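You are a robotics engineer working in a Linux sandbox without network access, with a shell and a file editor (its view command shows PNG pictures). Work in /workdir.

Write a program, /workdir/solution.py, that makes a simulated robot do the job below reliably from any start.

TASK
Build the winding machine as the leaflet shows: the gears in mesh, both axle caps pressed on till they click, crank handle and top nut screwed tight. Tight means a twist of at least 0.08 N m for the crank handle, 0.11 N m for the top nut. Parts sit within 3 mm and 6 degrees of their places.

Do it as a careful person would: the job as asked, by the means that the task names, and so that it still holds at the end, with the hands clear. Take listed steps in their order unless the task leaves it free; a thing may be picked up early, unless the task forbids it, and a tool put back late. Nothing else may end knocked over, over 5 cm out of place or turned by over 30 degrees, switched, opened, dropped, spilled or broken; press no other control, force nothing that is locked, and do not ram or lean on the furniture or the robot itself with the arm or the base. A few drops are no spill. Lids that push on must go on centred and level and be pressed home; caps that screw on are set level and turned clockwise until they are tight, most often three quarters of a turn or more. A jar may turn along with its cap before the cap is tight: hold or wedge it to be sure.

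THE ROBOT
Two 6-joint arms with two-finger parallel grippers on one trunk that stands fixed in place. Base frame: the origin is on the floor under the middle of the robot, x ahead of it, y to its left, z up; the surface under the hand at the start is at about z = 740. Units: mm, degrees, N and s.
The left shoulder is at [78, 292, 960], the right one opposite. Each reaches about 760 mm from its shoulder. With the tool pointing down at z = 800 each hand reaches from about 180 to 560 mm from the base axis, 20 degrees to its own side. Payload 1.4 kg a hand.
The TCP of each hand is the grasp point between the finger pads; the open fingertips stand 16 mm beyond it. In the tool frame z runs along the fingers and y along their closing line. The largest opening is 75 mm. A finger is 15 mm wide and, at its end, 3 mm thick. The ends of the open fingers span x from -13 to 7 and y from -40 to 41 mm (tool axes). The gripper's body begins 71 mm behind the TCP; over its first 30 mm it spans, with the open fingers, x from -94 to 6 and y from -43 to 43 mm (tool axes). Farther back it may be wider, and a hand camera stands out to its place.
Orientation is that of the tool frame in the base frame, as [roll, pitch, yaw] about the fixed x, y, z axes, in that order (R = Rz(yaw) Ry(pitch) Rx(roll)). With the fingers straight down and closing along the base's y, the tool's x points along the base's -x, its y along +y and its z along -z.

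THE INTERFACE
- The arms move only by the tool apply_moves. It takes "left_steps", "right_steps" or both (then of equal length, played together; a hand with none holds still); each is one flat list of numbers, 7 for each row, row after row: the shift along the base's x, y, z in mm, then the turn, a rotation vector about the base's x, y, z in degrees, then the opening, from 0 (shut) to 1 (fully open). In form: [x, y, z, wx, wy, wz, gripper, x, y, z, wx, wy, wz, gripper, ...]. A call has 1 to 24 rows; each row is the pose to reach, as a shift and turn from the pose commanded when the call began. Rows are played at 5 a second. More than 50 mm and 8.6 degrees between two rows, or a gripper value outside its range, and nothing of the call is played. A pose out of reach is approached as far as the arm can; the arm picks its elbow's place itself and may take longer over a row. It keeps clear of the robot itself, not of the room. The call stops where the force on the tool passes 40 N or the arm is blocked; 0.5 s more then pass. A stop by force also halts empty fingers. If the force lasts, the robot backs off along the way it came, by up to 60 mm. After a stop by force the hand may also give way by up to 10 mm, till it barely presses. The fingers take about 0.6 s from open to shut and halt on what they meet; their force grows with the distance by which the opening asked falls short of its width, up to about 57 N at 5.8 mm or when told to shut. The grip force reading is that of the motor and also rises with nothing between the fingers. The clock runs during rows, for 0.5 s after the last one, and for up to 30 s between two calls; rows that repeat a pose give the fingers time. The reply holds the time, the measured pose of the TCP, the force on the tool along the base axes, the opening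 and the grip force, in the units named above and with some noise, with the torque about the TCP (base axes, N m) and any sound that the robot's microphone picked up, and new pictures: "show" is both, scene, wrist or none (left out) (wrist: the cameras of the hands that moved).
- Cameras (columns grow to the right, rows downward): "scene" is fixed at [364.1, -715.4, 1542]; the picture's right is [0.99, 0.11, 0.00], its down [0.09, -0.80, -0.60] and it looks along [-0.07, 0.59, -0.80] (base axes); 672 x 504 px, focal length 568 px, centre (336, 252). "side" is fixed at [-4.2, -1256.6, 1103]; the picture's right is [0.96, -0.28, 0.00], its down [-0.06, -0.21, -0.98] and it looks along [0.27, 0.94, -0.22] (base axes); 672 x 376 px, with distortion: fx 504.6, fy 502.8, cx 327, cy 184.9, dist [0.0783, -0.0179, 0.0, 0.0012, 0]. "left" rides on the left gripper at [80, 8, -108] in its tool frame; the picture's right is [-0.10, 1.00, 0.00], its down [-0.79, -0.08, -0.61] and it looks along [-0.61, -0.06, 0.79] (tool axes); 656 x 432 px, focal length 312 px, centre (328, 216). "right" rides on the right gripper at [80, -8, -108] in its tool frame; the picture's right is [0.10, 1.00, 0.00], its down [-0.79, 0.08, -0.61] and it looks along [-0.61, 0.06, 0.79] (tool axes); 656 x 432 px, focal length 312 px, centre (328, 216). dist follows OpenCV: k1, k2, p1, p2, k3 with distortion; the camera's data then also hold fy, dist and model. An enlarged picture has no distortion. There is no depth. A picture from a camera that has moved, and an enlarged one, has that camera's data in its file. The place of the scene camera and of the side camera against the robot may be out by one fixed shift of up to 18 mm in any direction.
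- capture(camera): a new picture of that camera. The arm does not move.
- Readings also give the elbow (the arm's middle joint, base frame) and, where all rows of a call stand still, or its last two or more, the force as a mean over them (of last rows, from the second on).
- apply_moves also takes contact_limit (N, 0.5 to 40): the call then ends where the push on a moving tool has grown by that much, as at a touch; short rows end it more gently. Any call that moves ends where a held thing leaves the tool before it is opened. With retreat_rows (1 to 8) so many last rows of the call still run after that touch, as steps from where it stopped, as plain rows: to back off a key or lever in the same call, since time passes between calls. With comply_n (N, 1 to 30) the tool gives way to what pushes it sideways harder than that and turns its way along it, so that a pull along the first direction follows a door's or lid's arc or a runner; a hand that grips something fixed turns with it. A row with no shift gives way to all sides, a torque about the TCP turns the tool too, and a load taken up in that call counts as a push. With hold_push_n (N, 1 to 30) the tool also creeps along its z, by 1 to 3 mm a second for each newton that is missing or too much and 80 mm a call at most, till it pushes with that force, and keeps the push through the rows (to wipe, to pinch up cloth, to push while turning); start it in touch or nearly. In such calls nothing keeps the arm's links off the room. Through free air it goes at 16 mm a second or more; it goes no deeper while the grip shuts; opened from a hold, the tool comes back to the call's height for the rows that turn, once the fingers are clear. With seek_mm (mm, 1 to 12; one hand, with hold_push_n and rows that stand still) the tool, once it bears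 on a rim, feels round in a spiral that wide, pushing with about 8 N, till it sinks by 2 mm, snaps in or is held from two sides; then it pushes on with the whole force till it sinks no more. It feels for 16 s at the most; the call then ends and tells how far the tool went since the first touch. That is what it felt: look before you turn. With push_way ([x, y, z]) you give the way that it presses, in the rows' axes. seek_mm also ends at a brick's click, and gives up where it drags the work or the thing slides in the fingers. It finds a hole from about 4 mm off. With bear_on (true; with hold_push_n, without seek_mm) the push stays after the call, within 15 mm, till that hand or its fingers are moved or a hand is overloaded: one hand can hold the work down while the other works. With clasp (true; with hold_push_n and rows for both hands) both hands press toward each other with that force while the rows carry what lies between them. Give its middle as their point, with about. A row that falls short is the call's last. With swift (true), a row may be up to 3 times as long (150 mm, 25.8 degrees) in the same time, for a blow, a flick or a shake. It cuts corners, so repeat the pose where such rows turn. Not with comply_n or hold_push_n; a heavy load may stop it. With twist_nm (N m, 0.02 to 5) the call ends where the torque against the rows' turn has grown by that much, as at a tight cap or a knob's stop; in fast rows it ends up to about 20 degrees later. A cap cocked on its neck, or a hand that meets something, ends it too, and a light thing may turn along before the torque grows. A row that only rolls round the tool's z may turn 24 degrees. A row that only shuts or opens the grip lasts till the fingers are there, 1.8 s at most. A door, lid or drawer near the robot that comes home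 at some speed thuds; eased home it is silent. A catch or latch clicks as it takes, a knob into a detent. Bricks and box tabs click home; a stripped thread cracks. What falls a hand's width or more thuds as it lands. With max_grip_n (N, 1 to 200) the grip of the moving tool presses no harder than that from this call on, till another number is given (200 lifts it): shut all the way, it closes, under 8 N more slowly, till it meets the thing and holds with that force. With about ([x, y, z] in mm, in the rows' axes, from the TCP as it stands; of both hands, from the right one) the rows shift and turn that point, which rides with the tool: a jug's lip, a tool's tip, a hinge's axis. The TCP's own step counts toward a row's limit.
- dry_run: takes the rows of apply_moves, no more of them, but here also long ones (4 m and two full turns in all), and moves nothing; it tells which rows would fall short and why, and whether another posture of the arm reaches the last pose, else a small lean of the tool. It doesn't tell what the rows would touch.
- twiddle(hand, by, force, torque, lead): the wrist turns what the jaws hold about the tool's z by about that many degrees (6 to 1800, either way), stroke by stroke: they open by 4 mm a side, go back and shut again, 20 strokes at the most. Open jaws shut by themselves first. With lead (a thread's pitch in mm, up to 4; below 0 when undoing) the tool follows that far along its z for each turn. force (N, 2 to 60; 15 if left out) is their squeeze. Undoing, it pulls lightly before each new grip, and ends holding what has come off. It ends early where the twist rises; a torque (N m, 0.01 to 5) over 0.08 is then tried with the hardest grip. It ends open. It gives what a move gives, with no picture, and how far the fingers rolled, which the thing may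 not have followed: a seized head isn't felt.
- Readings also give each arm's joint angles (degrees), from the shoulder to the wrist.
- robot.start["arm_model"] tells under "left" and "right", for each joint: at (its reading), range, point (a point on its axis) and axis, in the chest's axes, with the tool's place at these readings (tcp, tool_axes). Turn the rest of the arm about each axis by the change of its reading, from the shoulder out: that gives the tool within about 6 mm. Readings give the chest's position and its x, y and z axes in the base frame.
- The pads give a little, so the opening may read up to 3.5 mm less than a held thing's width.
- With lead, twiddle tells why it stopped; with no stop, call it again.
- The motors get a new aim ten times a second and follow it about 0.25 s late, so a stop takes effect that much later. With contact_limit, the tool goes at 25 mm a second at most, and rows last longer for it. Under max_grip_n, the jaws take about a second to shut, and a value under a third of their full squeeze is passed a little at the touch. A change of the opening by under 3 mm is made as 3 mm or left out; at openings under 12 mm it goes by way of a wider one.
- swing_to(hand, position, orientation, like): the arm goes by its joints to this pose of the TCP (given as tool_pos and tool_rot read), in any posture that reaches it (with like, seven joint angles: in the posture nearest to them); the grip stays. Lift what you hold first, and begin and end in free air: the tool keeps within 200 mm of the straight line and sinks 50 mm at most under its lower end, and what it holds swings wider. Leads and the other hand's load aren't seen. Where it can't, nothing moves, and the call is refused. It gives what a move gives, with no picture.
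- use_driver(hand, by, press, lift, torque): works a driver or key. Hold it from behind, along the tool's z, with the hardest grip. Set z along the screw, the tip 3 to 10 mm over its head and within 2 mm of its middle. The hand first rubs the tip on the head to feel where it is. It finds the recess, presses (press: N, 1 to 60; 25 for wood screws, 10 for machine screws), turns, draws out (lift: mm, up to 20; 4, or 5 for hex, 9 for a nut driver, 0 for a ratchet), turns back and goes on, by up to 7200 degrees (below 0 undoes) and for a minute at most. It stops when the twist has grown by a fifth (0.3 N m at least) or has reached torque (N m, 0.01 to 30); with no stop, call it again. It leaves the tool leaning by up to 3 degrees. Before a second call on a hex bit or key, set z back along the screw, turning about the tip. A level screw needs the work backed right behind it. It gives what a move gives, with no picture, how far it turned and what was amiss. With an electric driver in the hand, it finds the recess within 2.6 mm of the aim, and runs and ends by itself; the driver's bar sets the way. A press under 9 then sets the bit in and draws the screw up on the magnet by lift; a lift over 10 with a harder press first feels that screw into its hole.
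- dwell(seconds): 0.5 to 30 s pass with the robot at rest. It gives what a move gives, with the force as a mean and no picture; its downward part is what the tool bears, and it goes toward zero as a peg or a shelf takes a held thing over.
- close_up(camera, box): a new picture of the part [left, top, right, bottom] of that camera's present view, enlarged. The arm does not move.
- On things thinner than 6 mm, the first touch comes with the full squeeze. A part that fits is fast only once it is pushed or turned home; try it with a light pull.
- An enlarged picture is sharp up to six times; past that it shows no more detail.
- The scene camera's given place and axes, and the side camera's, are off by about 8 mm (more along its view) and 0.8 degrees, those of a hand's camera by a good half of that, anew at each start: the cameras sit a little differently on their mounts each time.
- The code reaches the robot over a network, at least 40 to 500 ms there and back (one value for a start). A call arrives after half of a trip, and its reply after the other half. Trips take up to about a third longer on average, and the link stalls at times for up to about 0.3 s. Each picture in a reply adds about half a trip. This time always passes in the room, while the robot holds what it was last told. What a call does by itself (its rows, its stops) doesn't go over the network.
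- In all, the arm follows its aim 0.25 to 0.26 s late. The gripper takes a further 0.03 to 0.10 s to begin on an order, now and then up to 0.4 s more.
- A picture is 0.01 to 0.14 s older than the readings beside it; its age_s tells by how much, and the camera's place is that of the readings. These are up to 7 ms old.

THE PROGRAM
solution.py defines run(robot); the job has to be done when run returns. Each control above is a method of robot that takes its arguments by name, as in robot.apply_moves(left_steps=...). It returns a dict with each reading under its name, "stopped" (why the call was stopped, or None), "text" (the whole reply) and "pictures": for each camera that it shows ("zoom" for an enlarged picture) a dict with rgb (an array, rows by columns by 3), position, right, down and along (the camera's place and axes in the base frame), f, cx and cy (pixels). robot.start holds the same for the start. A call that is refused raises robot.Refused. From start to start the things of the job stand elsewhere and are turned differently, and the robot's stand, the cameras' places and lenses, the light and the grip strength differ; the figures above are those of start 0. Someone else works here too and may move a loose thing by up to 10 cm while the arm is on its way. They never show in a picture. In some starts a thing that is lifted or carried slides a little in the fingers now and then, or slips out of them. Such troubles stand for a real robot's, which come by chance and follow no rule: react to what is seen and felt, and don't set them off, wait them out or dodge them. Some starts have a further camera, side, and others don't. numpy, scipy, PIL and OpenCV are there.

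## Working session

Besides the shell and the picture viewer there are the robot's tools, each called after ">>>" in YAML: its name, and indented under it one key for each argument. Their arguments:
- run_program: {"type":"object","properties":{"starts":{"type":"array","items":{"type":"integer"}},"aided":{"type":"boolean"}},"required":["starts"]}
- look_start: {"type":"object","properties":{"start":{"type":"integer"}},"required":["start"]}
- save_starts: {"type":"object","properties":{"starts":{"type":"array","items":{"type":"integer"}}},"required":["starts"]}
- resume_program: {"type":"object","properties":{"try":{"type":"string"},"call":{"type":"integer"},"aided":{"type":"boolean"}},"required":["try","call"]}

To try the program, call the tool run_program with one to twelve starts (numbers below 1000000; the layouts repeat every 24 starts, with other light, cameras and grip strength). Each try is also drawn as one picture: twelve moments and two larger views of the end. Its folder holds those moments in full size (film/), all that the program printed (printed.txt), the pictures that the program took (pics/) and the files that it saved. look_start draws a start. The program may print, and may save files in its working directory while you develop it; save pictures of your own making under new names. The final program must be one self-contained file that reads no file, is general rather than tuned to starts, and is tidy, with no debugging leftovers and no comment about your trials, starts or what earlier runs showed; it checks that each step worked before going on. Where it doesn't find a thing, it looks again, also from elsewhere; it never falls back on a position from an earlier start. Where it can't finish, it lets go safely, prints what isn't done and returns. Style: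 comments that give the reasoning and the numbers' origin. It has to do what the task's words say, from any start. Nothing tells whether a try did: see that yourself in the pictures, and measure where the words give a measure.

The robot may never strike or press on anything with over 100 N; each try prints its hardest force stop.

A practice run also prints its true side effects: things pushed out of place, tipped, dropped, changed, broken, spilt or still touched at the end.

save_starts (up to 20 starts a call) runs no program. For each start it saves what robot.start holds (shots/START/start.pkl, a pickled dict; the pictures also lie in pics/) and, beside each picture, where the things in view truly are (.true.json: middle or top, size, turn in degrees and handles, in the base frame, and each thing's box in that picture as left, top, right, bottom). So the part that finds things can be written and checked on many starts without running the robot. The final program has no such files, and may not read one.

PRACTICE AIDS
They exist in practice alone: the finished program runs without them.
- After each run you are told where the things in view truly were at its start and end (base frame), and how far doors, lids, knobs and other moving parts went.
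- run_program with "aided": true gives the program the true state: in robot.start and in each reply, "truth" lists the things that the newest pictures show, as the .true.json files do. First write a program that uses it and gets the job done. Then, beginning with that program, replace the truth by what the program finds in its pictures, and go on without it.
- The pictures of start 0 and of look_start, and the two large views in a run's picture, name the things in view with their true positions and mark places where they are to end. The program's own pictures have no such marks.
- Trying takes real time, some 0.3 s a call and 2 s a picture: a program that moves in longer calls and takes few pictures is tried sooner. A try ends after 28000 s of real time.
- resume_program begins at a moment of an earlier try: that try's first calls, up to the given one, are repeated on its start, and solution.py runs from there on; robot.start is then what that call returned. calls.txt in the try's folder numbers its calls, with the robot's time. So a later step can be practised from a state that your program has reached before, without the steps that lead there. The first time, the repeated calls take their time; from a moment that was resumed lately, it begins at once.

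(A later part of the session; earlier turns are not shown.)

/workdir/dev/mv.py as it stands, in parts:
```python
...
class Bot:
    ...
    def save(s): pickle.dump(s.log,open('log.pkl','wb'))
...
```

```bash
cd /workdir; sed -n 1040,1075p runs/063_start154/calls.txt; ls runs/063_start154/pics | grep png | awk -F_ '$1>=1000 && $1<=1075' | tr '\n' ' '; ls runs/063_start154/pics | tail -30 | tr '\n' ' '; cat runs/063_start154/pics/$(ls runs/063_start154/pics | grep json | tail -1)
```

```text
1040 1986.9 s apply_moves
1041 1989.6 s apply_moves
1042 1990.6 s swing_to
1043 1991.6 s swing_to
1044 1992.8 s apply_moves
1045 1995.6 s apply_moves
1046 1998.3 s apply_moves
1047 1998.6 s close_up
1048 2004.6 s apply_moves
1049 2005.8 s apply_moves
1050 2008.9 s apply_moves
1051 2009.2 s close_up
1052 2010.0 s close_up
1053 2016.1 s apply_moves
1054 2030.0 s apply_moves
1055 2033.0 s apply_moves
1056 2033.3 s close_up
1057 2035.7 s apply_moves
1058 2038.0 s apply_moves
1059 2040.4 s apply_moves
1060 2042.4 s apply_moves
1061 2044.4 s apply_moves
1062 2045.6 s apply_moves
1063 2049.4 s apply_moves
1064 2055.2 s apply_moves
1065 2056.6 s apply_moves
1066 2056.9 s close_up
1067 2060.5 s apply_moves
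1068 2060.8 s close_up
1069 2065.2 s apply_moves
1070 2065.5 s close_up
1071 2068.3 s apply_moves
1072 2068.6 s close_up
1073 2073.5 s apply_moves
1074 2077.4 s apply_moves
1075 2077.7 s close_up
1000_zoom.png 1002_zoom.png 1006_zoom.png 1007_zoom.png 1008_zoom.png 1010_zoom.png 1011_zoom.png 1012_zoom.png 1022_zoom.png 1023_zoom.png 1024_zoom.png 1026_zoom.png 1027_zoom.png 1028_zoom.png 1036_zoom.png 1037_zoom.png 1038_zoom.png 1045_zoom.png 1046_zoom.png 1047_zoom.png 1049_zoom.png 1050_zoom.png 1051_zoom.png 1060_zoom.png 1061_zoom.png 1062_zoom.png 1068_zoom.png 1069_zoom.png 1070_zoom.png 1072_zoom.png 1073_zoom.png 1074_zoom.png 957_zoom.json 957_zoom.png 958_zoom.json 958_zoom.png 961_zoom.json 961_zoom.png 962_zoom.json 962_zoom.png 964_zoom.json 964_zoom.png 965_zoom.json 965_zoom.png 968_zoom.json 968_zoom.png 971_zoom.json 971_zoom.png 973_zoom.json 973_zoom.png 979_zoom.json 979_zoom.png 982_zoom.json 982_zoom.png 986_zoom.json 986_zoom.png 988_zoom.json 988_zoom.png 990_zoom.json 990_zoom.png 996_zoom.json 996_zoom.png {"position": [399.1, 166.7, 1020.4], "right": [0.6841, 0.4069, -0.6052], "down": [0.5349, 0.284, 0.7957], "along": [0.4956, -0.8682, -0.0234], "f": 1022.0, "cx": 362.1, "cy": 362.8, "age_s": 0.104}
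```

```bash
cd /workdir; cat src/d_arm.py
```

```text
from c_world import *

# ---------------------------------------------------------------- moving one arm

# A joint trails its command by [1, load, direction, direction * |load|] . weights (degrees; load in N m).
# These are the weights that friction usually gives, and how far each move's end may teach them to differ.
LAG = np.c_[np.zeros((6, 2)), [0.58, 0.42, 0.67, 1.0, 0.98, 1.0], [0, 0.14, 0.1, 0, 0, 0]]
LAG_RANGE = np.array([0.4, 0.25, 0.45, 0.15])
# Behind its motor a joint bends (degrees per N m) and has play (degrees to each side).
BENDING = np.array([0, 0.09, 0.16, 0.7, 0.8, 0])
PLAY = np.array([0.16, 0.08, 0.08, 0.08, 0.08, 0.08])
WANDER = np.array([0.06, 0.07, 0.07, 0.09, 0.09, 0.09])  # what this model leaves unexplained, degrees
STIFFNESS = np.radians([80, 80, 80, 10, 10, 10])  # N m per degree between command and joint
PAD = np.array([0, 0, 9.0])  # the point between the pads that takes a part, 6.5 mm from the fingertips


class Stopped(Trouble):
    """The robot ended a move by itself."""


def gravity_torques(hand, q):
    """N m on each joint from upper arm, forearm, wrist and hand, taken as 0.5, 0.7, 0.35 and 0.9 kg."""
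    T, points, axes = links(hand, q)
    centres = np.array([(points[1] + points[2]) / 2, (points[2] + points[3]) / 2, points[4], apply(T, [-44, 0, -105])])
    kg = np.array([0.5, 0.7, 0.35, 0.9])
    return np.array([-0.00981 * kg[n:] @ np.cross(centres[n:] - p, UP) @ a
                     for n, p, a in zip((0, 0, 1, 2, 3, 3), points, axes)])


def camera_pose(data):
    u, _, v = np.linalg.svd(np.array([data["right"], data["down"], data["along"]]).T)
    return pose(data["position"], u @ v)


class Arm:
    def __init__(self, robot, hand, belief):
        self.robot, self.hand, self.belief = robot, hand, belief
        # Errors: six joint offsets, bendings, plays and wanders, and the shoulder's place.
        self.errors = np.r_[np.zeros(6), BENDING, PLAY, np.zeros(9)]
        self.at = belief.enrol(self, np.r_[0.7, 1.2, 1.2, 2.5, 2, 2, 0.4 * BENDING, 0.4 * PLAY, WANDER, 0, 0, 0])
        self.way, self.q, self.clicked, self.pushing, self.watching = np.zeros(6), None, False, 0.0, False
        self.failed = []  # how the tool was turned in those of its grasps that led to trouble in this step
        # Over the table the TCP is read right to some millimetres, which ties the shoulder to the joints' errors.
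        usual = tool([380, 250 * SIDE[hand], 850])
        undo = -jacobian(hand, ik(hand, usual), usual[:3, 3])[:3] @ self.error_terms(ik(hand, usual))
        self.errors[24:] = undo @ self.errors[:24]
        belief.transform(slice(self.at.stop - 3, self.at.stop), undo @ np.eye(len(belief.P))[self.at][:24],
                         np.eye(3) * 5 ** 2)
        self.fingers = Thing(belief, "fingers", Fingers())
        self.fingers.put(pose(), spread(0, 0), self)
        self.note(robot.start)
        self.aim, self.opening, self.synced, self.held = fk(hand, self.q), 1.0, False, None
        self.mount = inv(self.reading(robot.start)) @ camera_pose(robot.start["pictures"][hand])
        self.camera = Thing(belief, "camera", Fingers())
        self.camera.put(self.mount, spread(4, 0.5), self)
        self.lag = LAG.copy()
        self.lag_cov = np.tile(np.diag([0.1, 0.05, 0.15, 0.04]) ** 2, (6, 1, 1))
        self.kick = np.full((6, 2), 1.5)

    # -- where it is

    def reading(self, reply):
        R = Rotation.from_euler("xyz", reply[self.hand + "_tool_rot"], degrees=True).as_matrix()
        return pose(reply[self.hand + "_tool_pos"], R)

    def note(self, reply):
        """Takes the joint angles from a reply, sharpened by the tool's position, which has finer digits."""
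        q, T = np.delete(reply[self.hand + "_joint angles"], 2), self.reading(reply)
        J = jacobian(self.hand, q, T[:3, 3]) / np.array([0.1] * 3 + [0.05] * 3)[:, None]
        miss = gap6(T, fk(self.hand, q)) / np.array([0.1] * 3 + [0.05] * 3)
        self.arrive(q + np.linalg.solve(J.T @ J + np.eye(6) / 0.05 ** 2, J.T @ miss))
        self.fingers.shape.gap = self.gap = reply[self.hand + "_finger_gap"]
        sounds = [line for line in reply["text"].splitlines() if "heard" in line]
        self.clicked |= any("snap" in line or "click" in line for line in sounds)
        self.reply = reply

    def arrive(self, q):
        """The wander of the joints is forgotten over some 25 degrees of travel."""
        moved = np.zeros(6) if self.q is None else q - self.q
        self.q, self.way = q, np.clip(self.way + moved / PLAY * (np.abs(moved) > 0.05), -1, 1)
        keep = np.exp(-np.linalg.norm(moved) / 25)
        at = slice(self.at.start + 18, self.at.start + 24)
        self.errors[18:24] *= keep
        self.belief.transform(at, keep * np.eye(len(self.belief.P))[at], np.diag((1 - keep ** 2) * WANDER ** 2))
        self.correct(0)

    def error_terms(self, q):
        return np.hstack([np.eye(6), np.diag(gravity_torques(self.hand, q)), np.diag(-self.way), np.eye(6)])

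    def true_pose(self, q):
        return pose(self.errors[24:]) @ fk(self.hand, q + self.error_terms(q) @ self.errors[:24])

    def joints_for(self, T):
        q = true = ik(self.hand, pose(-self.errors[24:]) @ T)
        for _ in range(2):
            q = true - self.error_terms(q) @ self.errors[:24]
        return q

    def solve(self, Ts):
        """The same for a stack of poses, with the arm taken to sag as it does now."""
        return ik(self.hand, pose(-self.errors[24:]) @ Ts) - self.error_terms(self.q) @ self.errors[:24]

    def correct(self, step):
        self.errors = self.errors + step
        self.pose = self.true_pose(self.q)

    def slopes(self, point):
        J, terms = np.zeros((6, len(self.belief.P))), self.error_terms(self.q)
        J[:, self.at] = np.c_[jacobian(self.hand, self.q + terms @ self.errors[:24], point) @ terms, np.eye(6, 3)]
        return J

    # -- commands

    def send(self, commands, opening=None, **options):
        """Plays joint commands, a row each; steps too long for a row are split."""
        self.opening = self.opening if opening is None else float(np.clip(opening, 0, 1))
        poses = [self.aim]
        for q in commands:
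            T, last = fk(self.hand, np.clip(q, LOW - [0, 0, 5, 0, 0, 0], HIGH)), poses[-1]
            step = gap6(T, last)
            n = int(max(np.linalg.norm(step[:3]) / 48, np.linalg.norm(step[3:]) / 8.3)) + 1
            poses += [between(last, T, (i + 1) / n) for i in range(n)]
        for i in range(1, len(poses), 24):
            rows = [float(x) for T in poses[i:i + 24] for x in (*gap6(T, self.aim), self.opening)]
            reply = self.robot.apply_moves(**{self.hand + "_steps": rows}, **options)
            self.aim = poses[i:i + 24][-1]
            self.heed(reply)

    def heed(self, reply):
        self.note(reply)
        if reply["stopped"]:
            self.sync()
            raise Stopped(f"the {self.hand} arm was {reply['stopped'].split(';')[0]}")

    def sync(self, q=None):
        """Rows count from the commanded pose, which a stop or the robot's own pressing leaves some 15 mm in
        doubt. Only swing_to sets it outright; a swing to where the arm is doesn't move it."""
        self.aim = fk(self.hand, self.command(np.clip(self.q if q is None else q, LOW + 2, HIGH - 2)))
        self.synced, self.pushing = False, 0.0
        with contextlib.suppress(self.robot.Refused):
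            self.note(self.robot.swing_to(
                hand=self.hand, position=self.aim[:3, 3].tolist(),
                orientation=Rotation.from_matrix(self.aim[:3, :3]).as_euler("xyz", degrees=True).tolist()))
            self.synced = True

    def lag_terms(self, q, direction):
        load = gravity_torques(self.hand, q)
        return np.c_[np.ones(6), load, direction + 0 * load, direction * np.abs(load)]

    def command(self, q, direction=0.0):
        """The command that holds the joints at q: mid-way in their friction, or just pulling them along."""
        return q + (self.lag_terms(q, direction) * self.lag).sum(1)

    def follow(self, path, free=True, extra=0.0, relax=True, **options):
        """Takes the joints along the path, a row for each point, leading each by its friction."""
        direction, run, commands, last = np.zeros(6), np.zeros(6), [], self.q
        for q in path:
            direction = np.clip(direction + (q - last) / 0.15, -1, 1)
            run = np.where(run * (q - last) < 0, 0, run) + q - last
            commands.append(self.command(q, direction) + extra)
            last = q
        self.send(commands + commands[-1:] + [self.command(last) + extra] * relax, **options)
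        short = np.linalg.norm(gap6(fk(self.hand, last), fk(self.hand, self.q)) * [1, 1, 1, 3, 3, 3])
        if short > 25:
            self.sync()
            raise Stopped(f"the {self.hand} arm fell {short:.0f} mm short")
        if free and self.synced:
            for j, terms in enumerate(self.lag_terms(last, direction)):
                if abs(run[j]) > 0.8:
                    C = self.lag_cov[j] + np.diag([0.02, 0.003, 0.02, 0.003]) ** 2
                    gain = C @ terms / (terms @ C @ terms + 0.16 ** 2)
                    # An unnoticed touch must not pass for friction, hence the limits.
                    miss = np.clip(last[j] - self.q[j], -0.6, 0.6)
                    self.lag[j] = np.clip(self.lag[j] + gain * miss, LAG[j] - LAG_RANGE, LAG[j] + LAG_RANGE)
                    self.lag_cov[j] = C - np.outer(gain, terms @ C)

    @staticmethod
    def eased(steps):
        """Shares of a way for about this many full steps, with a slow start and a slower end."""
        n = int(np.ceil(1.4 * steps)) + 2
        return np.sin(np.pi / 2 * np.arange(1, n + 1) / n) ** 2

    def travel(self, q, pace):
        """Straight in joint space; pace is in mm a row."""
        step = gap6(fk(self.hand, q), fk(self.hand, self.q))
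        steps = max(np.linalg.norm(step[:3]), 5.5 * np.linalg.norm(step[3:])) / pace
        self.follow([self.q + t * (q - self.q) for t in self.eased(steps)])

    def line(self, T, pace=12.0, about=(0, 0, 0), **how):
        """Takes a point of the tool frame along a straight line."""
        A, B = self.pose @ pose(about), T @ pose(about)
        step = gap6(B, A)
        steps = max(np.linalg.norm(step[:3]), 3 * np.linalg.norm(step[3:])) / pace
        poses = [between(A, B, t) @ inv(pose(about)) for t in self.eased(steps)]
        self.follow([self.joints_for(P) for P in poses], **how)

    def rise(self, mm, pace=8.0):
        """Straight up, or as far as the arm reaches. Only the elbow's limit has some degrees to spare."""
        heights = np.linspace(0, mm, int(mm / 5) + 2)
        room = leeway(self.solve(np.array([raised(self.pose, z) for z in heights])) + [0, 0, 3, 0, 0, 0])
        reached = np.cumprod(room[1:] > min(room[0], 0) - 0.5)
        self.line(raised(self.pose, heights[reached.sum()]), pace, PAD, free=False)

    def dipped(self, T, mm, point=(0, 0, 0)):
        """T after the shoulder alone has lowered this point of the tool by mm."""
        q = self.joints_for(T)
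        q[1] -= mm / jacobian(self.hand, q, apply(T, point))[2, 1]
        return self.true_pose(q)

    def dip(self, mm, point=(0, 0, 0), tolerance=1.0):
        """Lowers by the shoulder alone. The other joints stay stuck in their friction, so the aim holds."""
        shoulder, lever = np.eye(6)[1], jacobian(self.hand, self.q, apply(self.pose, point))[2, 1]
        goal, lead = self.q[1] - mm / lever, 0.0
        for _ in range(3):
            step = goal - self.q[1]
            if step * np.sign(mm) * -lever < tolerance:
                break
            path = [self.q + t * step * shoulder for t in self.eased(abs(step * lever) / 2.5)]
            self.follow(path, False, lead * shoulder)
            lead += 0.6 * (goal - self.q[1])

    def trim(self, T, point=(0, 0, 0), tolerance=0.3, rolling=False):
        """Brings a point of the tool onto the arc along which the shoulder will take it to its place in T.
        A stuck joint jumps 0.4 degrees once it breaks loose, so the light wrist joints are given kicks of
        one row instead: beyond about 1.5 times their friction they move 0.45 degrees per degree more."""
        joints = [3, 4, 5] if rolling else [3, 4]
        for _ in range(6):
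            miss, J = gap6(T, self.pose, point), jacobian(self.hand, self.q, apply(self.pose, point))
            rows = [0, 1, 2, 5] if rolling else [0, 1, 2]
            A = J[np.ix_(rows, joints + [1])]
            want = np.linalg.solve(A.T @ A + 0.02 * np.eye(len(rows)), A.T @ miss[rows])[:-1]
            off = np.abs(want) * np.maximum(np.linalg.norm(J[:3, joints], axis=0), 0.7)
            if np.linalg.norm(off) < tolerance:
                break
            if np.abs(want).max() > 4:
                raise Trouble(f"the {self.hand} arm is far off its aim")
            if np.abs(want).max() > 0.8:
                self.follow([self.q + np.eye(6)[joints].T @ want * t for t in (0.5, 0.8, 1)])
                continue
            active = [(j, w) for j, w, o in zip(joints, want, off) if o > 0.55 * tolerance]
            before, rest = self.q, self.command(self.q)
            friction, kick = self.command(self.q, 1.0) - rest, np.zeros(6)
            for j, w in active:
                kick[j] = np.sign(w) * (self.kick[j, int(w > 0)] * friction[j] + 0.85 * abs(w) / 0.45)
            self.send([rest, rest + kick, rest])
            for j, w in active:
                short = 0.85 * abs(w) - np.sign(w) * (self.q[j] - before[j])
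                side = j, int(w > 0)
                self.kick[side] = np.clip(self.kick[side] + np.clip(0.6 * short / friction[j], -0.15, 0.15), 1.2, 1.8)

    def grip(self, gap, newtons=200.0):
        """A row that does nothing else lasts until the fingers have arrived."""
        self.opening = float(np.clip(gap / 75, 0, 1))
        self.heed(self.robot.apply_moves(**{self.hand + "_steps": [0.0] * 6 + [self.opening]}, max_grip_n=newtons))

    def loosen(self, square_degrees):
        """Contact bends the arm behind its motors by an amount that no reading shows."""
        at = slice(self.at.start + 18, self.at.start + 24)
        self.belief.P[at, at] += square_degrees * np.diag([0.5, 0.5, 0.7, 1, 1, 1]) ** 2

    def pull(self, T, point):
        """The level force at a point of the tool that has bent the two soft wrist joints away from the pose T.
        Their friction, worth up to 2 N, comes on top of it."""
        levers = np.degrees(jacobian(self.hand, self.q, apply(self.pose, point))[:2, 3:5]) / 1000
        return np.r_[np.linalg.lstsq(levers.T, (STIFFNESS * (self.q - self.joints_for(T)))[3:5], rcond=0.2)[0], 0]

    def push(self, q, point, newtons):
        """Presses down at a point of the tool, which at the joint angles q just bears on the work. Each joint
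        is led by what that force would bend it, so that the point neither slides nor tips. Beyond 11 degrees
        of lead the robot takes the arm for blocked, so its own pressing adds the rest. sync has to follow."""
        torque = -np.degrees(jacobian(self.hand, q, apply(fk(self.hand, q), point))[2]) / 1000
        lead = torque * (1 / STIFFNESS + BENDING)
        hold, led = self.command(q, np.clip(torque / 0.05, -1, 1)), min(newtons, 8.8 / np.abs(lead).max())
        if led > self.pushing:
            self.send([hold + lead * n for n in np.r_[np.linspace(self.pushing, led, 5)[1:], led]])
            self.pushing = led
        if newtons > led + 2:
            self.note(self.robot.apply_moves(**{self.hand + "_steps": ([0.0] * 6 + [self.opening]) * 10},
                                             hold_push_n=min(newtons + 4, 30), push_way=[0, 0, -1]))

    def rub(self, point, newtons, roll):
        """Bears with 2 N on a point of the tool while the wrist wipes it to and fro in all directions with
        a force too small to shift the base, and rolls by up to these degrees. A part on its opening's rim slips in."""
        q = self.q
        levers = np.degrees(jacobian(self.hand, q, apply(self.pose, point))[:3]) / 1000
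        # Periods (in rows) that share no measure, so that the wipes take all directions in turn.
        waves = np.sin(2 * np.pi * np.arange(46)[:, None] / [7, 9.7, 15])
        wipes = np.c_[0 * waves, newtons * waves[:, :2] @ levers[:2, 3:5], roll * STIFFNESS[5] * waves[:, 2]]
        bearing = -2.0 * levers[2]
        self.send([self.command(q, np.clip(np.r_[bearing[:3], wipe[3:]] / 0.05, -1, 1))
                   + (bearing + wipe) * (1 / STIFFNESS + BENDING) for wipe in wipes])
        self.send([self.command(self.q)])

    def turn(self, axis, G, start, end, **how):
        """Takes the grasp G round the z axis of a pose, some 8 degrees a row, with a soft start and end."""
        shares = np.cumsum([0.4] + [1] * int(abs(end - start) / 8) + [0.4])
        self.follow([self.joints_for(axis @ spin(start + (end - start) * s / shares[-1]) @ G) for s in shares], **how)

    def picture(self, box=(0, 0, 656, 432)):
        data = self.robot.close_up(camera=self.hand, box=[float(x) for x in box])["pictures"]["zoom"]
        self.arrive((self.q + ik(self.hand, camera_pose(data) @ inv(self.mount))) / 2)
        return Picture(data)
```

```bash
cd /workdir; cat src/j_carry.py
```

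```text
from i_find import *

# ---------------------------------------------------------------- getting a part into the right grasp

LEANS = (0, 10, -10, 20, -15, 30, -20, 40, 25, 35, -30, -40, 45, 50, -50)
ABOVE_ALL = TABLE + 175  # the finished machine stands 158 mm high


class Seat:
    """Where a part goes, and what the hand needs there: room at these rises over it, and at the turns in
    window (steps of YAWS). turned(yaw) is the cost of seating the part at that yaw. A seat on a gear turns
    with that carrier."""

    def __init__(self, place, rises, turned=np.zeros_like, window=(0,), carrier=None):
        self.place, self.rises, self.turned, self.window, self.carrier = place, rises, turned, window, carrier

    def __call__(self):
        return self.place()


@functools.cache
def hand_skin(gap):
    """Points on the hand's surface: 2 mm apart near the fingertips, 10 mm farther back."""
    fine = np.mgrid[-45:9:2, -gap / 2 - 11:gap / 2 + 11:1.5, -20:17:2].reshape(3, -1).T
    coarse = np.mgrid[-100:110:10, -60:61:10, -200:-19:10].reshape(3, -1).T
    return np.vstack([P[(hand_distance(P, gap) < 0.3) & (hand_distance(P, gap) > -depth)]
                      for P, depth in ((fine, 1.2), (coarse, 10))])


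def backed(T, mm):
    return T @ pose([0, 0, -mm])


def levelled(shape, T):
    """A round part's own yaw is free: it is chosen so that one of YAWS closes the fingers level."""
    return T if shape.period or angle(T[:3, 2], UP) < 3 else T @ spin(heading(T[2, :3]))


class Carry(Search):
    wary = False  # set once a step has gone wrong

    def plan(self, part, seat, where):
        """Cost, arm, grasp and width for taking the part from this pose so that the same grasp can seat it."""
        scene, best, limit = self.scene(part), None, np.inf
        turns = seat.turned(wrap(YAWS[None] - YAWS[:, None]))
        for lean in LEANS:
            for rank, grip in enumerate(GRIPS[part.shape]):
                for arm in self.arms.values():
                    take = grasp_options(scene, arm, part.shape, where, grip, lean, TAKING)
                    put = grasp_options(scene, arm, part.shape, seat(), grip, lean, seat.rises)
                    fixed = turns + (lean / 22) ** 2 + 2 * rank
                    limit, n = cheapest(
                        fixed + take.rough[:, None] + 1.5 * put.bound(seat.window),
                        lambda n: fixed.flat[n] + take.cost(n // 36) + 1.5 * put.worst(n % 36, seat.window), limit)
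                    if n is not None:
                        best = arm, inv(where) @ take.Ts[n // 36], grip[1]
        return limit, best

    def pickups(self, arm, part, where, grips, skews=(0,)):
        """Those of these (grasps, width) with which the arm can lift the part from there: cost, grasp, width.
        Fingers that close at a skew turn a lying part until it is square to them."""
        scene, found = self.scene(part), []
        for (G, width), skew in itertools.product(grips, skews):
            Ts, gap = where @ G @ pose(PAD), opening(G[0] @ pose(R=rot([skew, 0, 0])), width)
            Ts[:, :3, :3] = rot([0, 0, skew]) @ Ts[:, :3, :3]
            Ts = scene.lifted(Ts[(Ts[:, 2, 2] < -0.3) & (askew(Ts) < 3)] @ pose(-PAD), gap, 3.5)
            options = Options(scene, arm, Ts, gap, TAKING, 2 * askew(Ts) + 8 * (1 + Ts[:, 2, 2]) + (skew / 15) ** 2)
            found += [(options.cost(i), inv(where) @ Ts[i], width) for i in np.argsort(options.rough)[:40]]
        return sorted((f for f in found if np.isfinite(f[0])), key=lambda f: f[0])

    def any_grasp(self, part):
        """The easiest way to pick the part up in order to put it elsewhere: arm, grasp and width."""
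        shape, tilt, found = part.shape, angle(part.pose[:3, 2], UP), []
        for arm in self.arms.values():
            pickups = functools.partial(self.pickups, arm, part, part.pose)
            if tilt < 45:
                ways = pickups([(G[fits], grip[1]) for grip in GRIPS[shape] for lean in LEANS
                                for G, fits in [grasps(shape, grip, lean)] if fits.any()])
            else:
                skews = (0, 20, -20, 35, -35) if tilt < 135 else (0,)
                ways = pickups(side_grips(shape), skews)
                ways += [(cost + 3, G, width) for cost, G, width in pickups(side_grips(shape, True), skews)]
                ways += pickups([lengthwise(shape)] * (shape in (HANDLE, CORE, CAP, NUT)))
            found += [(cost, arm, G, width) for cost, G, width in ways]
        return min(found, key=lambda f: f[0], default=(0,))[1:]

    def relay(self, part, seat, where):
        """Cost, arm, grasp and width for taking the part so that the other hand can take it over and seat it."""
        best, limit = None, np.inf
        for arm in self.arms.values():
            ways, tried = self.pickups(arm, part, where, side_grips(part.shape)), []
            offers = ways and list(self.receptions(self.other(arm), part, seat))
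            for cost, G, width in ways:
                # Grasps that differ only by a turn about a round part's axis pass it on alike.
                kind = G[2].round(1).tolist() + [round(heading(G[:3, 1])) % 180] * bool(part.shape.period)
                if offers and cost < limit and kind not in tried:
                    tried.append(kind)
                    cost += self.meeting(arm, inv(G), width - 2.5, offers)[0]
                    if cost < limit:
                        limit, best = cost, (arm, G, width)
        return limit, best

    def receptions(self, arm, part, seat):
        """The grasps with which this arm could seat the part, with their costs and widths."""
        scene, turns = self.scene(part), seat.turned(wrap(YAWS[None] - YAWS[:, None]))
        for rank, grip in enumerate(GRIPS[part.shape]):
            for lean in LEANS[:10]:
                put = grasp_options(scene, arm, part.shape, seat(), grip, lean, seat.rises)
                costs = (turns + [put.worst(j, seat.window) for j in range(36)]).min(1) + (lean / 22) ** 2 + 2 * rank
                for G, fits, cost in zip(*grasps(part.shape, grip, lean), costs):
                    if fits and np.isfinite(cost):
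                        yield cost, G, grip[1]

    def midair(self, arm):
        """Tool poses of all kinds in the free space between the two arms."""
        Ts = np.tile(np.eye(4), (20000, 1, 1))
        Ts[:, :3, :3] = Rotation.random(len(Ts), random_state=0).as_matrix()
        Ts[:, :3, 3] = np.random.default_rng(0).uniform([300, -120, 10], [460, 120, 130], (len(Ts), 3)) + ABOVE_ALL * UP
        return Ts[(leeway(arm.solve(Ts)) > 12) & (Ts[:, 1, 2] * SIDE[arm.hand] < 0.1)]

    def meeting(self, giver, local, gap, offers):
        """Cost, the giver's pose, and the other hand's grasp and width for passing on a part held like this."""
        taker, scene = self.other(giver), self.scene()
        skin, ranked = apply(inv(local), hand_skin(round(gap) + 2)), []
        for cost, G, width in offers:
            P = apply(inv(G), skin)
            room = min(hand_distance(P, width).min(), hand_distance(P + [0, 0, 15], width + OPEN).min())
            if room > 0.5:
                ranked.append((cost + (max(6 - room, 0) / 1.2) ** 2, G, width))
        Ts, best, limit = self.midair(giver), None, np.inf
        gives = Options(scene, giver, Ts, 75, (-30,))
        for cost, G, width in sorted(ranked, key=lambda r: r[0])[:24]:
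            near, far = (Options(scene, taker, backed(Ts @ local @ G, mm), 75, (-30,)) for mm in (0, 100))

            def total(i):
                # Of the skeletons, the forearms and wrists must keep apart; the hands were tested above.
                a, b = (skeleton(arm.hand, arm.solve(T)) for arm, T in ((giver, Ts[i]), (taker, near.Ts[i])))
                room = min(np.linalg.norm(p[:8, None] - q, axis=2).min() for p, q in ((a, b), (b, a)))
                return cost + gives.cost(i) + near.cost(i) + far.cost(i) if room > 125 else np.inf

            limit, i = cheapest(cost + gives.rough + near.rough + far.rough, total, limit)
            if i is not None:
                best = Ts[i], G, width
        return limit, best

    def hand_over(self, giver, T, G, width):
        part, taker = giver.held, self.other(giver)
        self.go(giver, T)
        self.see(giver, part, SLID)
        taker.grip(width + OPEN + 6)
        self.go(taker, backed(part.pose @ G, 100))
        for mm in (40, 16, 0, 0):
            if mm or np.linalg.norm(gap6(part.pose @ G, taker.pose, PAD)[:3]) > 1.2:
                taker.line(backed(part.pose @ G, mm), 5 + mm / 3, PAD)
                self.see(taker, part, SLID)
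        self.clasp(taker, part, width)
        giver.grip(giver.gap + OPEN + 6)
        giver.held = None
        giver.line(backed(giver.pose, 25), 8, free=False)
        taker.line(backed(taker.pose, 70), 20)
        self.see(taker, part, SLID)
        self.park(giver)

    def resting(self, arm):
        """Tool poses that put the held part on a free, level spot toward the middle, the best first;
        upright if it can stand and the grasp allows."""
        part, scene, gap = arm.held, self.scene(), min(arm.gap + OPEN, 75)
        spots = np.mgrid[-160:121:20, -440:441:20, 0:1].reshape(3, -1).T + self.base.pose[:3, 3]
        ring = np.array([rot([0, 0, a])[:, 0] for a in range(0, 360, 30)])
        ground = scene.ground(spots[:, None] + ring * (part.shape.radius + 8))
        spots[:, 2] = ground[:, 0]
        room = np.linalg.norm(spots[:, None, :2] - scene.points[::4, :2], axis=2).min(1) - part.shape.radius
        reach = np.hypot(spots[:, 0] - 60, np.abs(spots[:, 1]) + 300)
        costs = (np.maximum(reach - 420, 0) / 50) ** 2 + (np.maximum(60 - room, 0) / 15) ** 2
        costs += (np.maximum(330 - spots[:, 0], 0) / 30) ** 2
        # The table is sure to reach as near to the robot as the boards and the base do, but little farther.
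        front = min(apply(t.pose, t.shape.corners)[:, 0].min() for t in self.things.values() if t.shape in SLABS)
        costs[spots[:, 0] - part.shape.radius < front - 10] = np.inf
        # A part that slips when it is picked up again may roll, so it is kept off that edge.
        costs += (np.maximum(front + 90 - spots[:, 0], 0) / 15) ** 2
        costs[(np.ptp(ground, axis=1) > 0) | (ground[:, 0] > TABLE + 10) | (room < 15)] = np.inf
        chosen, axis, level = [], part.local[:3, 2], tool([0, 0, 0])[:3, :3]
        for i in np.argsort(costs)[:300]:
            if len(chosen) < 16 and np.linalg.norm(spots[chosen] - spots[i], axis=1).min(initial=99) > 45:
                chosen.append(i)
        across = unit(UP - axis * axis[2])
        # A handle that is held by its top is put on its tip, at a slant, and topples from there.
        downs = [-axis] * (part.shape is not HANDLE) + [across] * (part.shape in HOLDS)
        for down in downs + [axis] * (part.shape is not HANDLE) + [unit(across - axis * k) for k in (0.6, 1, 2)]:
            R = tip_onto(level @ down, -UP) @ level
            P = apply(pose(R=R) @ part.local, part.shape.corners)
            rest = pose(-np.r_[P.mean(0)[:2], P[:, 2].min()], R)
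            Ts = np.array([pose(spots[i]) @ spin(yaw) @ rest for i in chosen for yaw in YAWS[::3]])
            Ts = scene.lifted(Ts, gap, 8)
            options = Options(scene, arm, Ts, gap, (0, 40), np.repeat(costs[chosen], 12))
            found = sorted((options.cost(i), i) for i in np.argsort(options.rough)[:40])
            if np.isfinite(found[0][0]):
                return [Ts[i] for cost, i in found if np.isfinite(cost)]
        raise Trouble(f"there is no free spot for the {part.name}")

    def set_down(self, arm, seat):
        """Puts the held part down where it will be easiest to take it on to its seat."""
        part, costs, spots = arm.held, [], self.resting(arm)
        for T in spots[:24]:
            where = levelled(part.shape, T @ part.local)
            upright = angle(where[:3, 2], UP) < 45
            costs.append((self.plan if upright else self.relay)(part, seat, where)[0])
            if min(costs) < 10 + len(costs):
                break
        T = spots[np.argmin(costs)]
        print('spots', np.round(costs, 1), T[:3, 3])
        self.go(arm, raised(T, 40))
        self.see(arm, part, SLID)
        T = min(self.resting(arm), key=lambda S: np.linalg.norm(gap6(S, T)))
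        self.go(arm, raised(T, 25))
        arm.line(arm.dipped(T, -5, PAD), about=PAD)
        arm.dip(gap6(arm.pose, T, PAD)[2] + 1.5, PAD)
        self.let_go(arm, None)
        arm.rise(60)

    def obtain(self, part, seat):
        """Gets the part into a grasp that can seat it. One that lies or stands on its head is passed from
        hand to hand; one that no single grasp serves is first moved to an easier spot."""
        for _ in range(6):
            if part.parent is None:
                self.find(part)
                part.local = levelled(part.shape, part.local)
            direct = self.plan(part, seat, part.pose)[1]
            relay = not direct and angle(part.pose[:3, 2], UP) > 45 and self.relay(part, seat, part.pose)[1]
            plan = direct or relay or self.any_grasp(part)
            if not plan:
                raise Trouble(f"no hand can take the {part.name}")
            arm = plan[0]
            if not self.take(arm, part, *plan[1:]):
                continue
            if direct:
                return arm
            meeting = relay and self.meeting(arm, part.local, arm.gap, self.receptions(self.other(arm), part, seat))[1]
            if meeting:
                self.hand_over(arm, *meeting)
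                return self.other(arm)
            self.set_down(arm, seat)
        raise Trouble(f"no grasp suits the {part.name}")

    def bring(self, arm, seat, height):
        """Takes the held part to this height over its seat, checking from above that the base is still there."""
        for again in (False, True):
            Ts = np.array([seat() @ spin(yaw) @ inv(arm.held.local) for yaw in YAWS])
            T = Options(self.scene(), arm, Ts, arm.gap + OPEN, seat.rises).best(seat.window, seat.turned(wrap(YAWS)))[1]
            if T is None:
                break
            heights = [z for z in np.arange(height, ABOVE_ALL - seat()[2, 3], 10)
                       if leeway(arm.solve(raised(T, z))) > 8]
            self.go(arm, raised(T, max(heights, default=height)))
            self.see(arm, arm.held, SLID)
            # A camera that leans far sees little of the base, and mistakes distance for a sideways shift.
            if self.carrier or self.wary or arm.held.shape is GUIDE or angle(T[:3, 2], -UP) > 28:
                self.watch(arm, apply(seat(), [0, 0, height - 20]))
            eye = self.other(arm) if self.other(arm).watching else arm
            # From up there the base may be out of the picture; the second time, the other hand has just found it.
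            if self.look(eye, self.base, SHOVED) or again:
                if heights:
                    self.go(arm, raised(self.fitted(arm, seat(), 0, T), height))
                return T
            self.find_slab(self.other(arm), self.base, *self.base.pose[:2, 3])
            self.park(self.other(arm))
        raise Trouble(f"the {arm.held.name} can't be brought to its place in this grasp")
```

```bash
cd /workdir; cat > /tmp/sheet.py <<'E'
import sys,glob,json,os
from PIL import Image,ImageDraw
d=sys.argv[1]; lo,hi=int(sys.argv[2]),int(sys.argv[3]); step=int(sys.argv[4]) if len(sys.argv)>4 else 1
fs=sorted(glob.glob(d+'/pics/*_zoom.png'),key=lambda f:int(os.path.basename(f).split('_')[0]))
fs=[f for f in fs if lo<=int(os.path.basename(f).split('_')[0])<=hi][::step]
W,H=260,220; n=6
S=Image.new('RGB',(W*n,H*((len(fs)+n-1)//n)))
for i,f in enumerate(fs):
    im=Image.open(f); im.thumbnail((W,H)); S.paste(im,(W*(i%n),H*(i//n)))
    j=json.load(open(f[:-3]+'json'))
    ImageDraw.Draw(S).text((W*(i%n)+2,H*(i//n)+2),os.path.basename(f).split('_')[0]+' '+str([round(x) for x in j['position']]),fill=(255,255,0))
S.save('/tmp/sheet.png'); print(len(fs))
E
ls runs/063_start154/pics | grep png | sort -n | tail -110 | cut -d_ -f1 | tr '\n' ' '; grep -c close_up runs/063_start154/calls.txt; python3 /tmp/sheet.py runs/063_start154 1000 1150 1
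```

```text
957 958 961 962 964 965 968 971 973 979 982 986 988 990 996 1000 1002 1006 1007 1008 1010 1011 1012 1022 1023 1024 1026 1027 1028 1036 1037 1038 1045 1046 1047 1049 1050 1051 1060 1061 1062 1068 1069 1070 1072 1073 1074 1082 1083 1084 1090 1091 1092 1100 1101 1102 1112 1117 1118 1122 1132 1134 1136 1138 1141 1142 1145 1146 1155 1156 1159 1160 1163 1164 1173 1174 1176 1177 1180 1181 1190 1191 1193 1194 1197 1198 1207 1208 1211 1212 1215 1216 1225 1226 1228 1229 1232 1233 1242 1243 1245 1246 1249 1250 1259 1260 1262 1263 1267 1268 448
53
```

View /tmp/sheet.png

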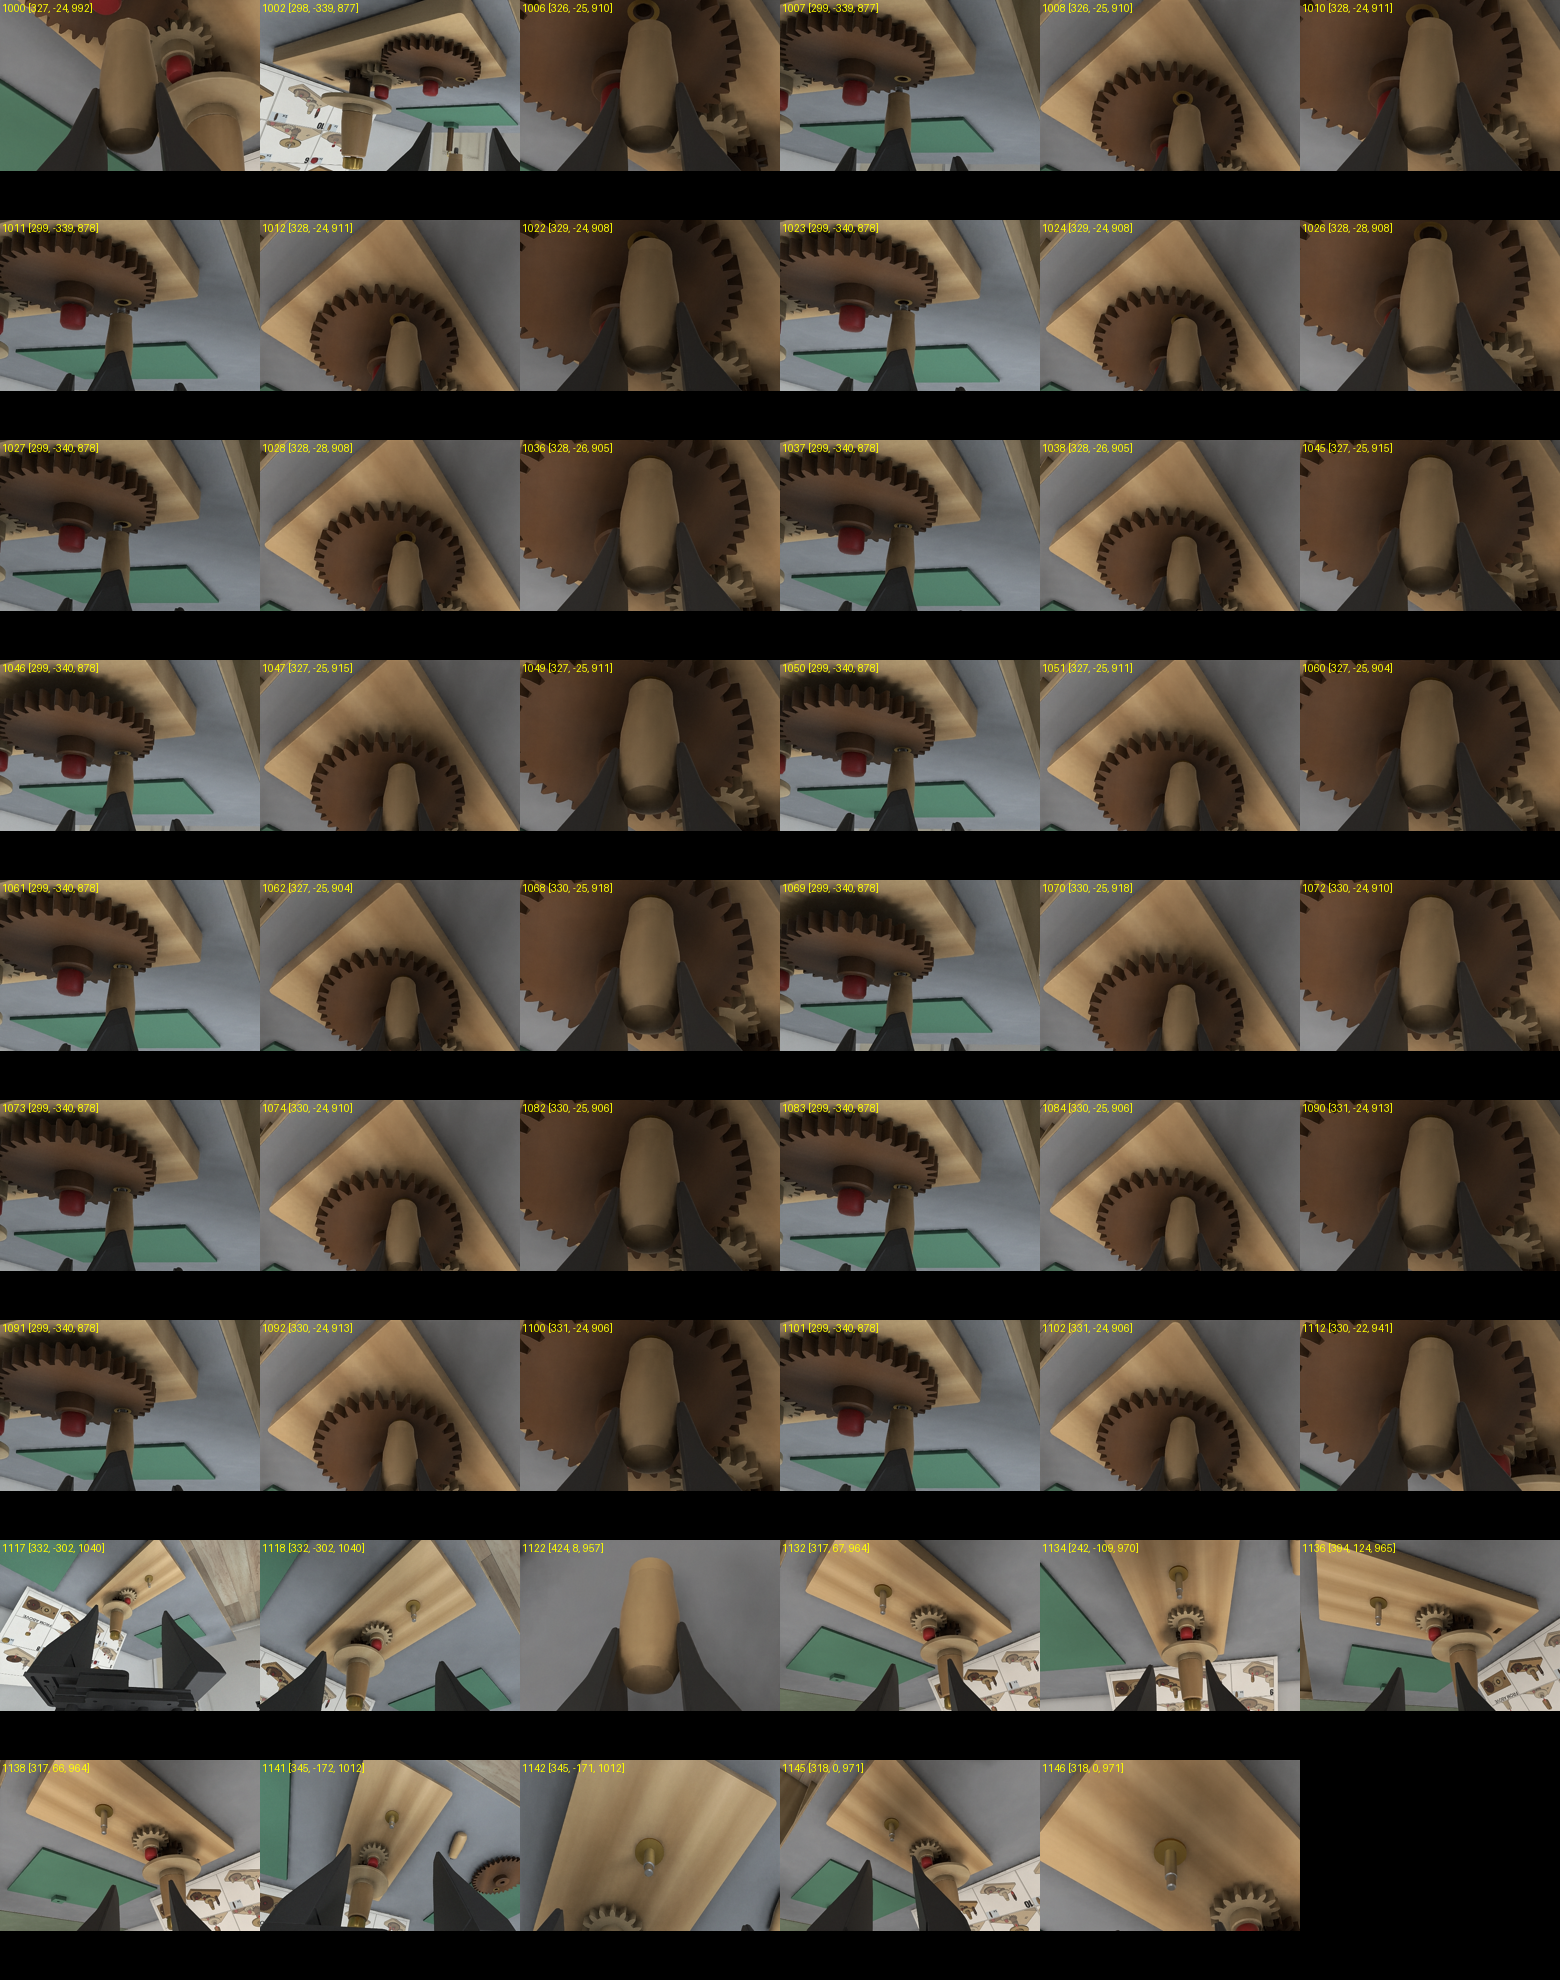

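```bash
cd /workdir; ls -ld --time-style=full-iso runs/063_* | awk '{print $7,$9}' | cut -c1-8,19-; grep -n "^HOME\|^SHOVED\|^TURNED\|^SLID\|^DECK\|^CRANK" src/*.py; sed -n 1,128p src/k_job.py | grep -n "def " ; grep -n "def " src/h_hands.py src/g_sight.py; python3 - <<'E'
from PIL import Image
d='/workdir/runs/063_start154/pics/'
S=Image.new('RGB',(1500,990))
for i,n in enumerate((1002,1007,1037,1046,1050,1061,1069,1083,1101)):
    im=Image.open(d+f'{n}_zoom.png'); print(im.size); im=im.resize((500,330)); S.paste(im,(500*(i%3),330*(i//3)))
S.save('/tmp/sheet.png')
E
```

```text
00:32:40 runs/063_start144
00:38:26 runs/063_start146
00:35:08 runs/063_start148
00:25:32 runs/063_start149
00:26:35 runs/063_start151
00:33:58 runs/063_start152
00:43:52 runs/063_start154
00:35:53 runs/063_start157
00:27:20 runs/063_start158
00:30:53 runs/063_start162
00:35:26 runs/063_start163
00:35:59 runs/063_start165
src/e_parts.py:22:DECK = 21.0
src/e_parts.py:24:CRANK = 38.0  # from the large gear's axis to its brass insert
src/h_hands.py:5:SLID = spread((2.5, 1, 2.5), (3, 7, 4))  # how far a part may have slid in the fingers, in the tool's axes
src/h_hands.py:7:SHOVED = spread((6, 6, 0.01), (0.01, 0.01, 3))  # how far the base may have been shifted unnoticed
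src/k_job.py:7:HOME = 2.0  # a part seen no higher than this over its seat is home; the task allows 3 mm
src/k_job.py:8:TURNED = spread((2, 2, 1), 0.2)  # how far a stroke may shift what it turns
11:def quarters(yaw):
16:    def on_base(self, x, z):
19:    def on_spindle(self, z):
22:    def meshing(self, shape, x, mate):
24:        def place():
28:        def awkward(yaw):
40:    def put_spindle(self, arm, seat):
48:    def put_gear(self, arm, seat):
56:            def turned():
66:    def put_plate(self, arm, seat):
73:    def show_underside(self, arm):
84:        def cost(n):
96:    def read_recess(self, arm):
110:    def put_core(self, arm, seat):
121:    def put_guide(self, arm, seat):
src/h_hands.py:12:def bite(part):
src/h_hands.py:20:    def __init__(self, thing):
src/h_hands.py:29:    def other(self, arm):
src/h_hands.py:32:    def go(self, arm, T):
src/h_hands.py:45:    def park(self, arm):
src/h_hands.py:50:    def view(self, arm, point, distance, yaw=None, lean=10, past=(), across=None, coming=()):
src/h_hands.py:79:    def watch(self, arm, point):
src/h_hands.py:88:    def see(self, arm, thing, moved, points=None):
src/h_hands.py:92:    def base_around(self, near):
src/h_hands.py:98:    def see_base(self, arm, near):
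src/h_hands.py:104:    def take(self, arm, part, G, width):
src/h_hands.py:129:    def lift(self, arm, mm):
src/h_hands.py:139:    def engaged(self, part):
src/h_hands.py:145:    def clasp(self, arm, part, width, newtons=45.0):
src/h_hands.py:162:    def let_go(self, arm, parent):
src/h_hands.py:171:    def fitted(self, arm, seat, period=0, near=None, guided=False):
src/h_hands.py:181:    def offset(self, part, seat):
src/h_hands.py:185:    def check(self, arm, seat, touched=True):
src/h_hands.py:213:    def sunk(self, part, seat, height):
src/h_hands.py:220:    def enter(self, arm, seat, height, depth, period=0, near=None, guided=False):
src/h_hands.py:234:    def ease(self, arm, seat, height, period=0, guided=False):
src/h_hands.py:239:        def over():
src/h_hands.py:242:        def goal():
src/h_hands.py:261:    def lower(self, arm, seat, height, period=0, pace=6.0, guided=True):
src/h_hands.py:267:    def slide(self, arm, seat, heights, period=0, pace=6.0, guided=True):
src/h_hands.py:280:    def leave(self, arm, seat, rise):
src/h_hands.py:292:    def pick(self, arm, part, places, cov):
src/h_hands.py:302:    def height(self, arm, part, seat, yaw, up_to):
src/g_sight.py:10:    def __init__(self, robot):
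src/g_sight.py:18:    def scene(self, *skip):
src/g_sight.py:21:    def zoom(self, arm, points, margin=6.0):
src/g_sight.py:31:    def hiders(self, arm, thing):
src/g_sight.py:42:    def match(self, arm, pic, thing, effort=1):
src/g_sight.py:66:    def fittings(self, arm, pic, slab, T):
src/g_sight.py:76:    def measure(self, arm, pic, thing, moved=None):
src/g_sight.py:79:        def retry(loose, doubt, effort=1):
src/g_sight.py:104:    def settle(self, part):
src/g_sight.py:115:    def look(self, arm, thing, moved=None, points=None):
(656, 432)
(656, 432)
(656, 432)
(656, 432)
(656, 432)
(656, 432)
(656, 432)
(656, 432)
(656, 432)
```

View /tmp/sheet.png

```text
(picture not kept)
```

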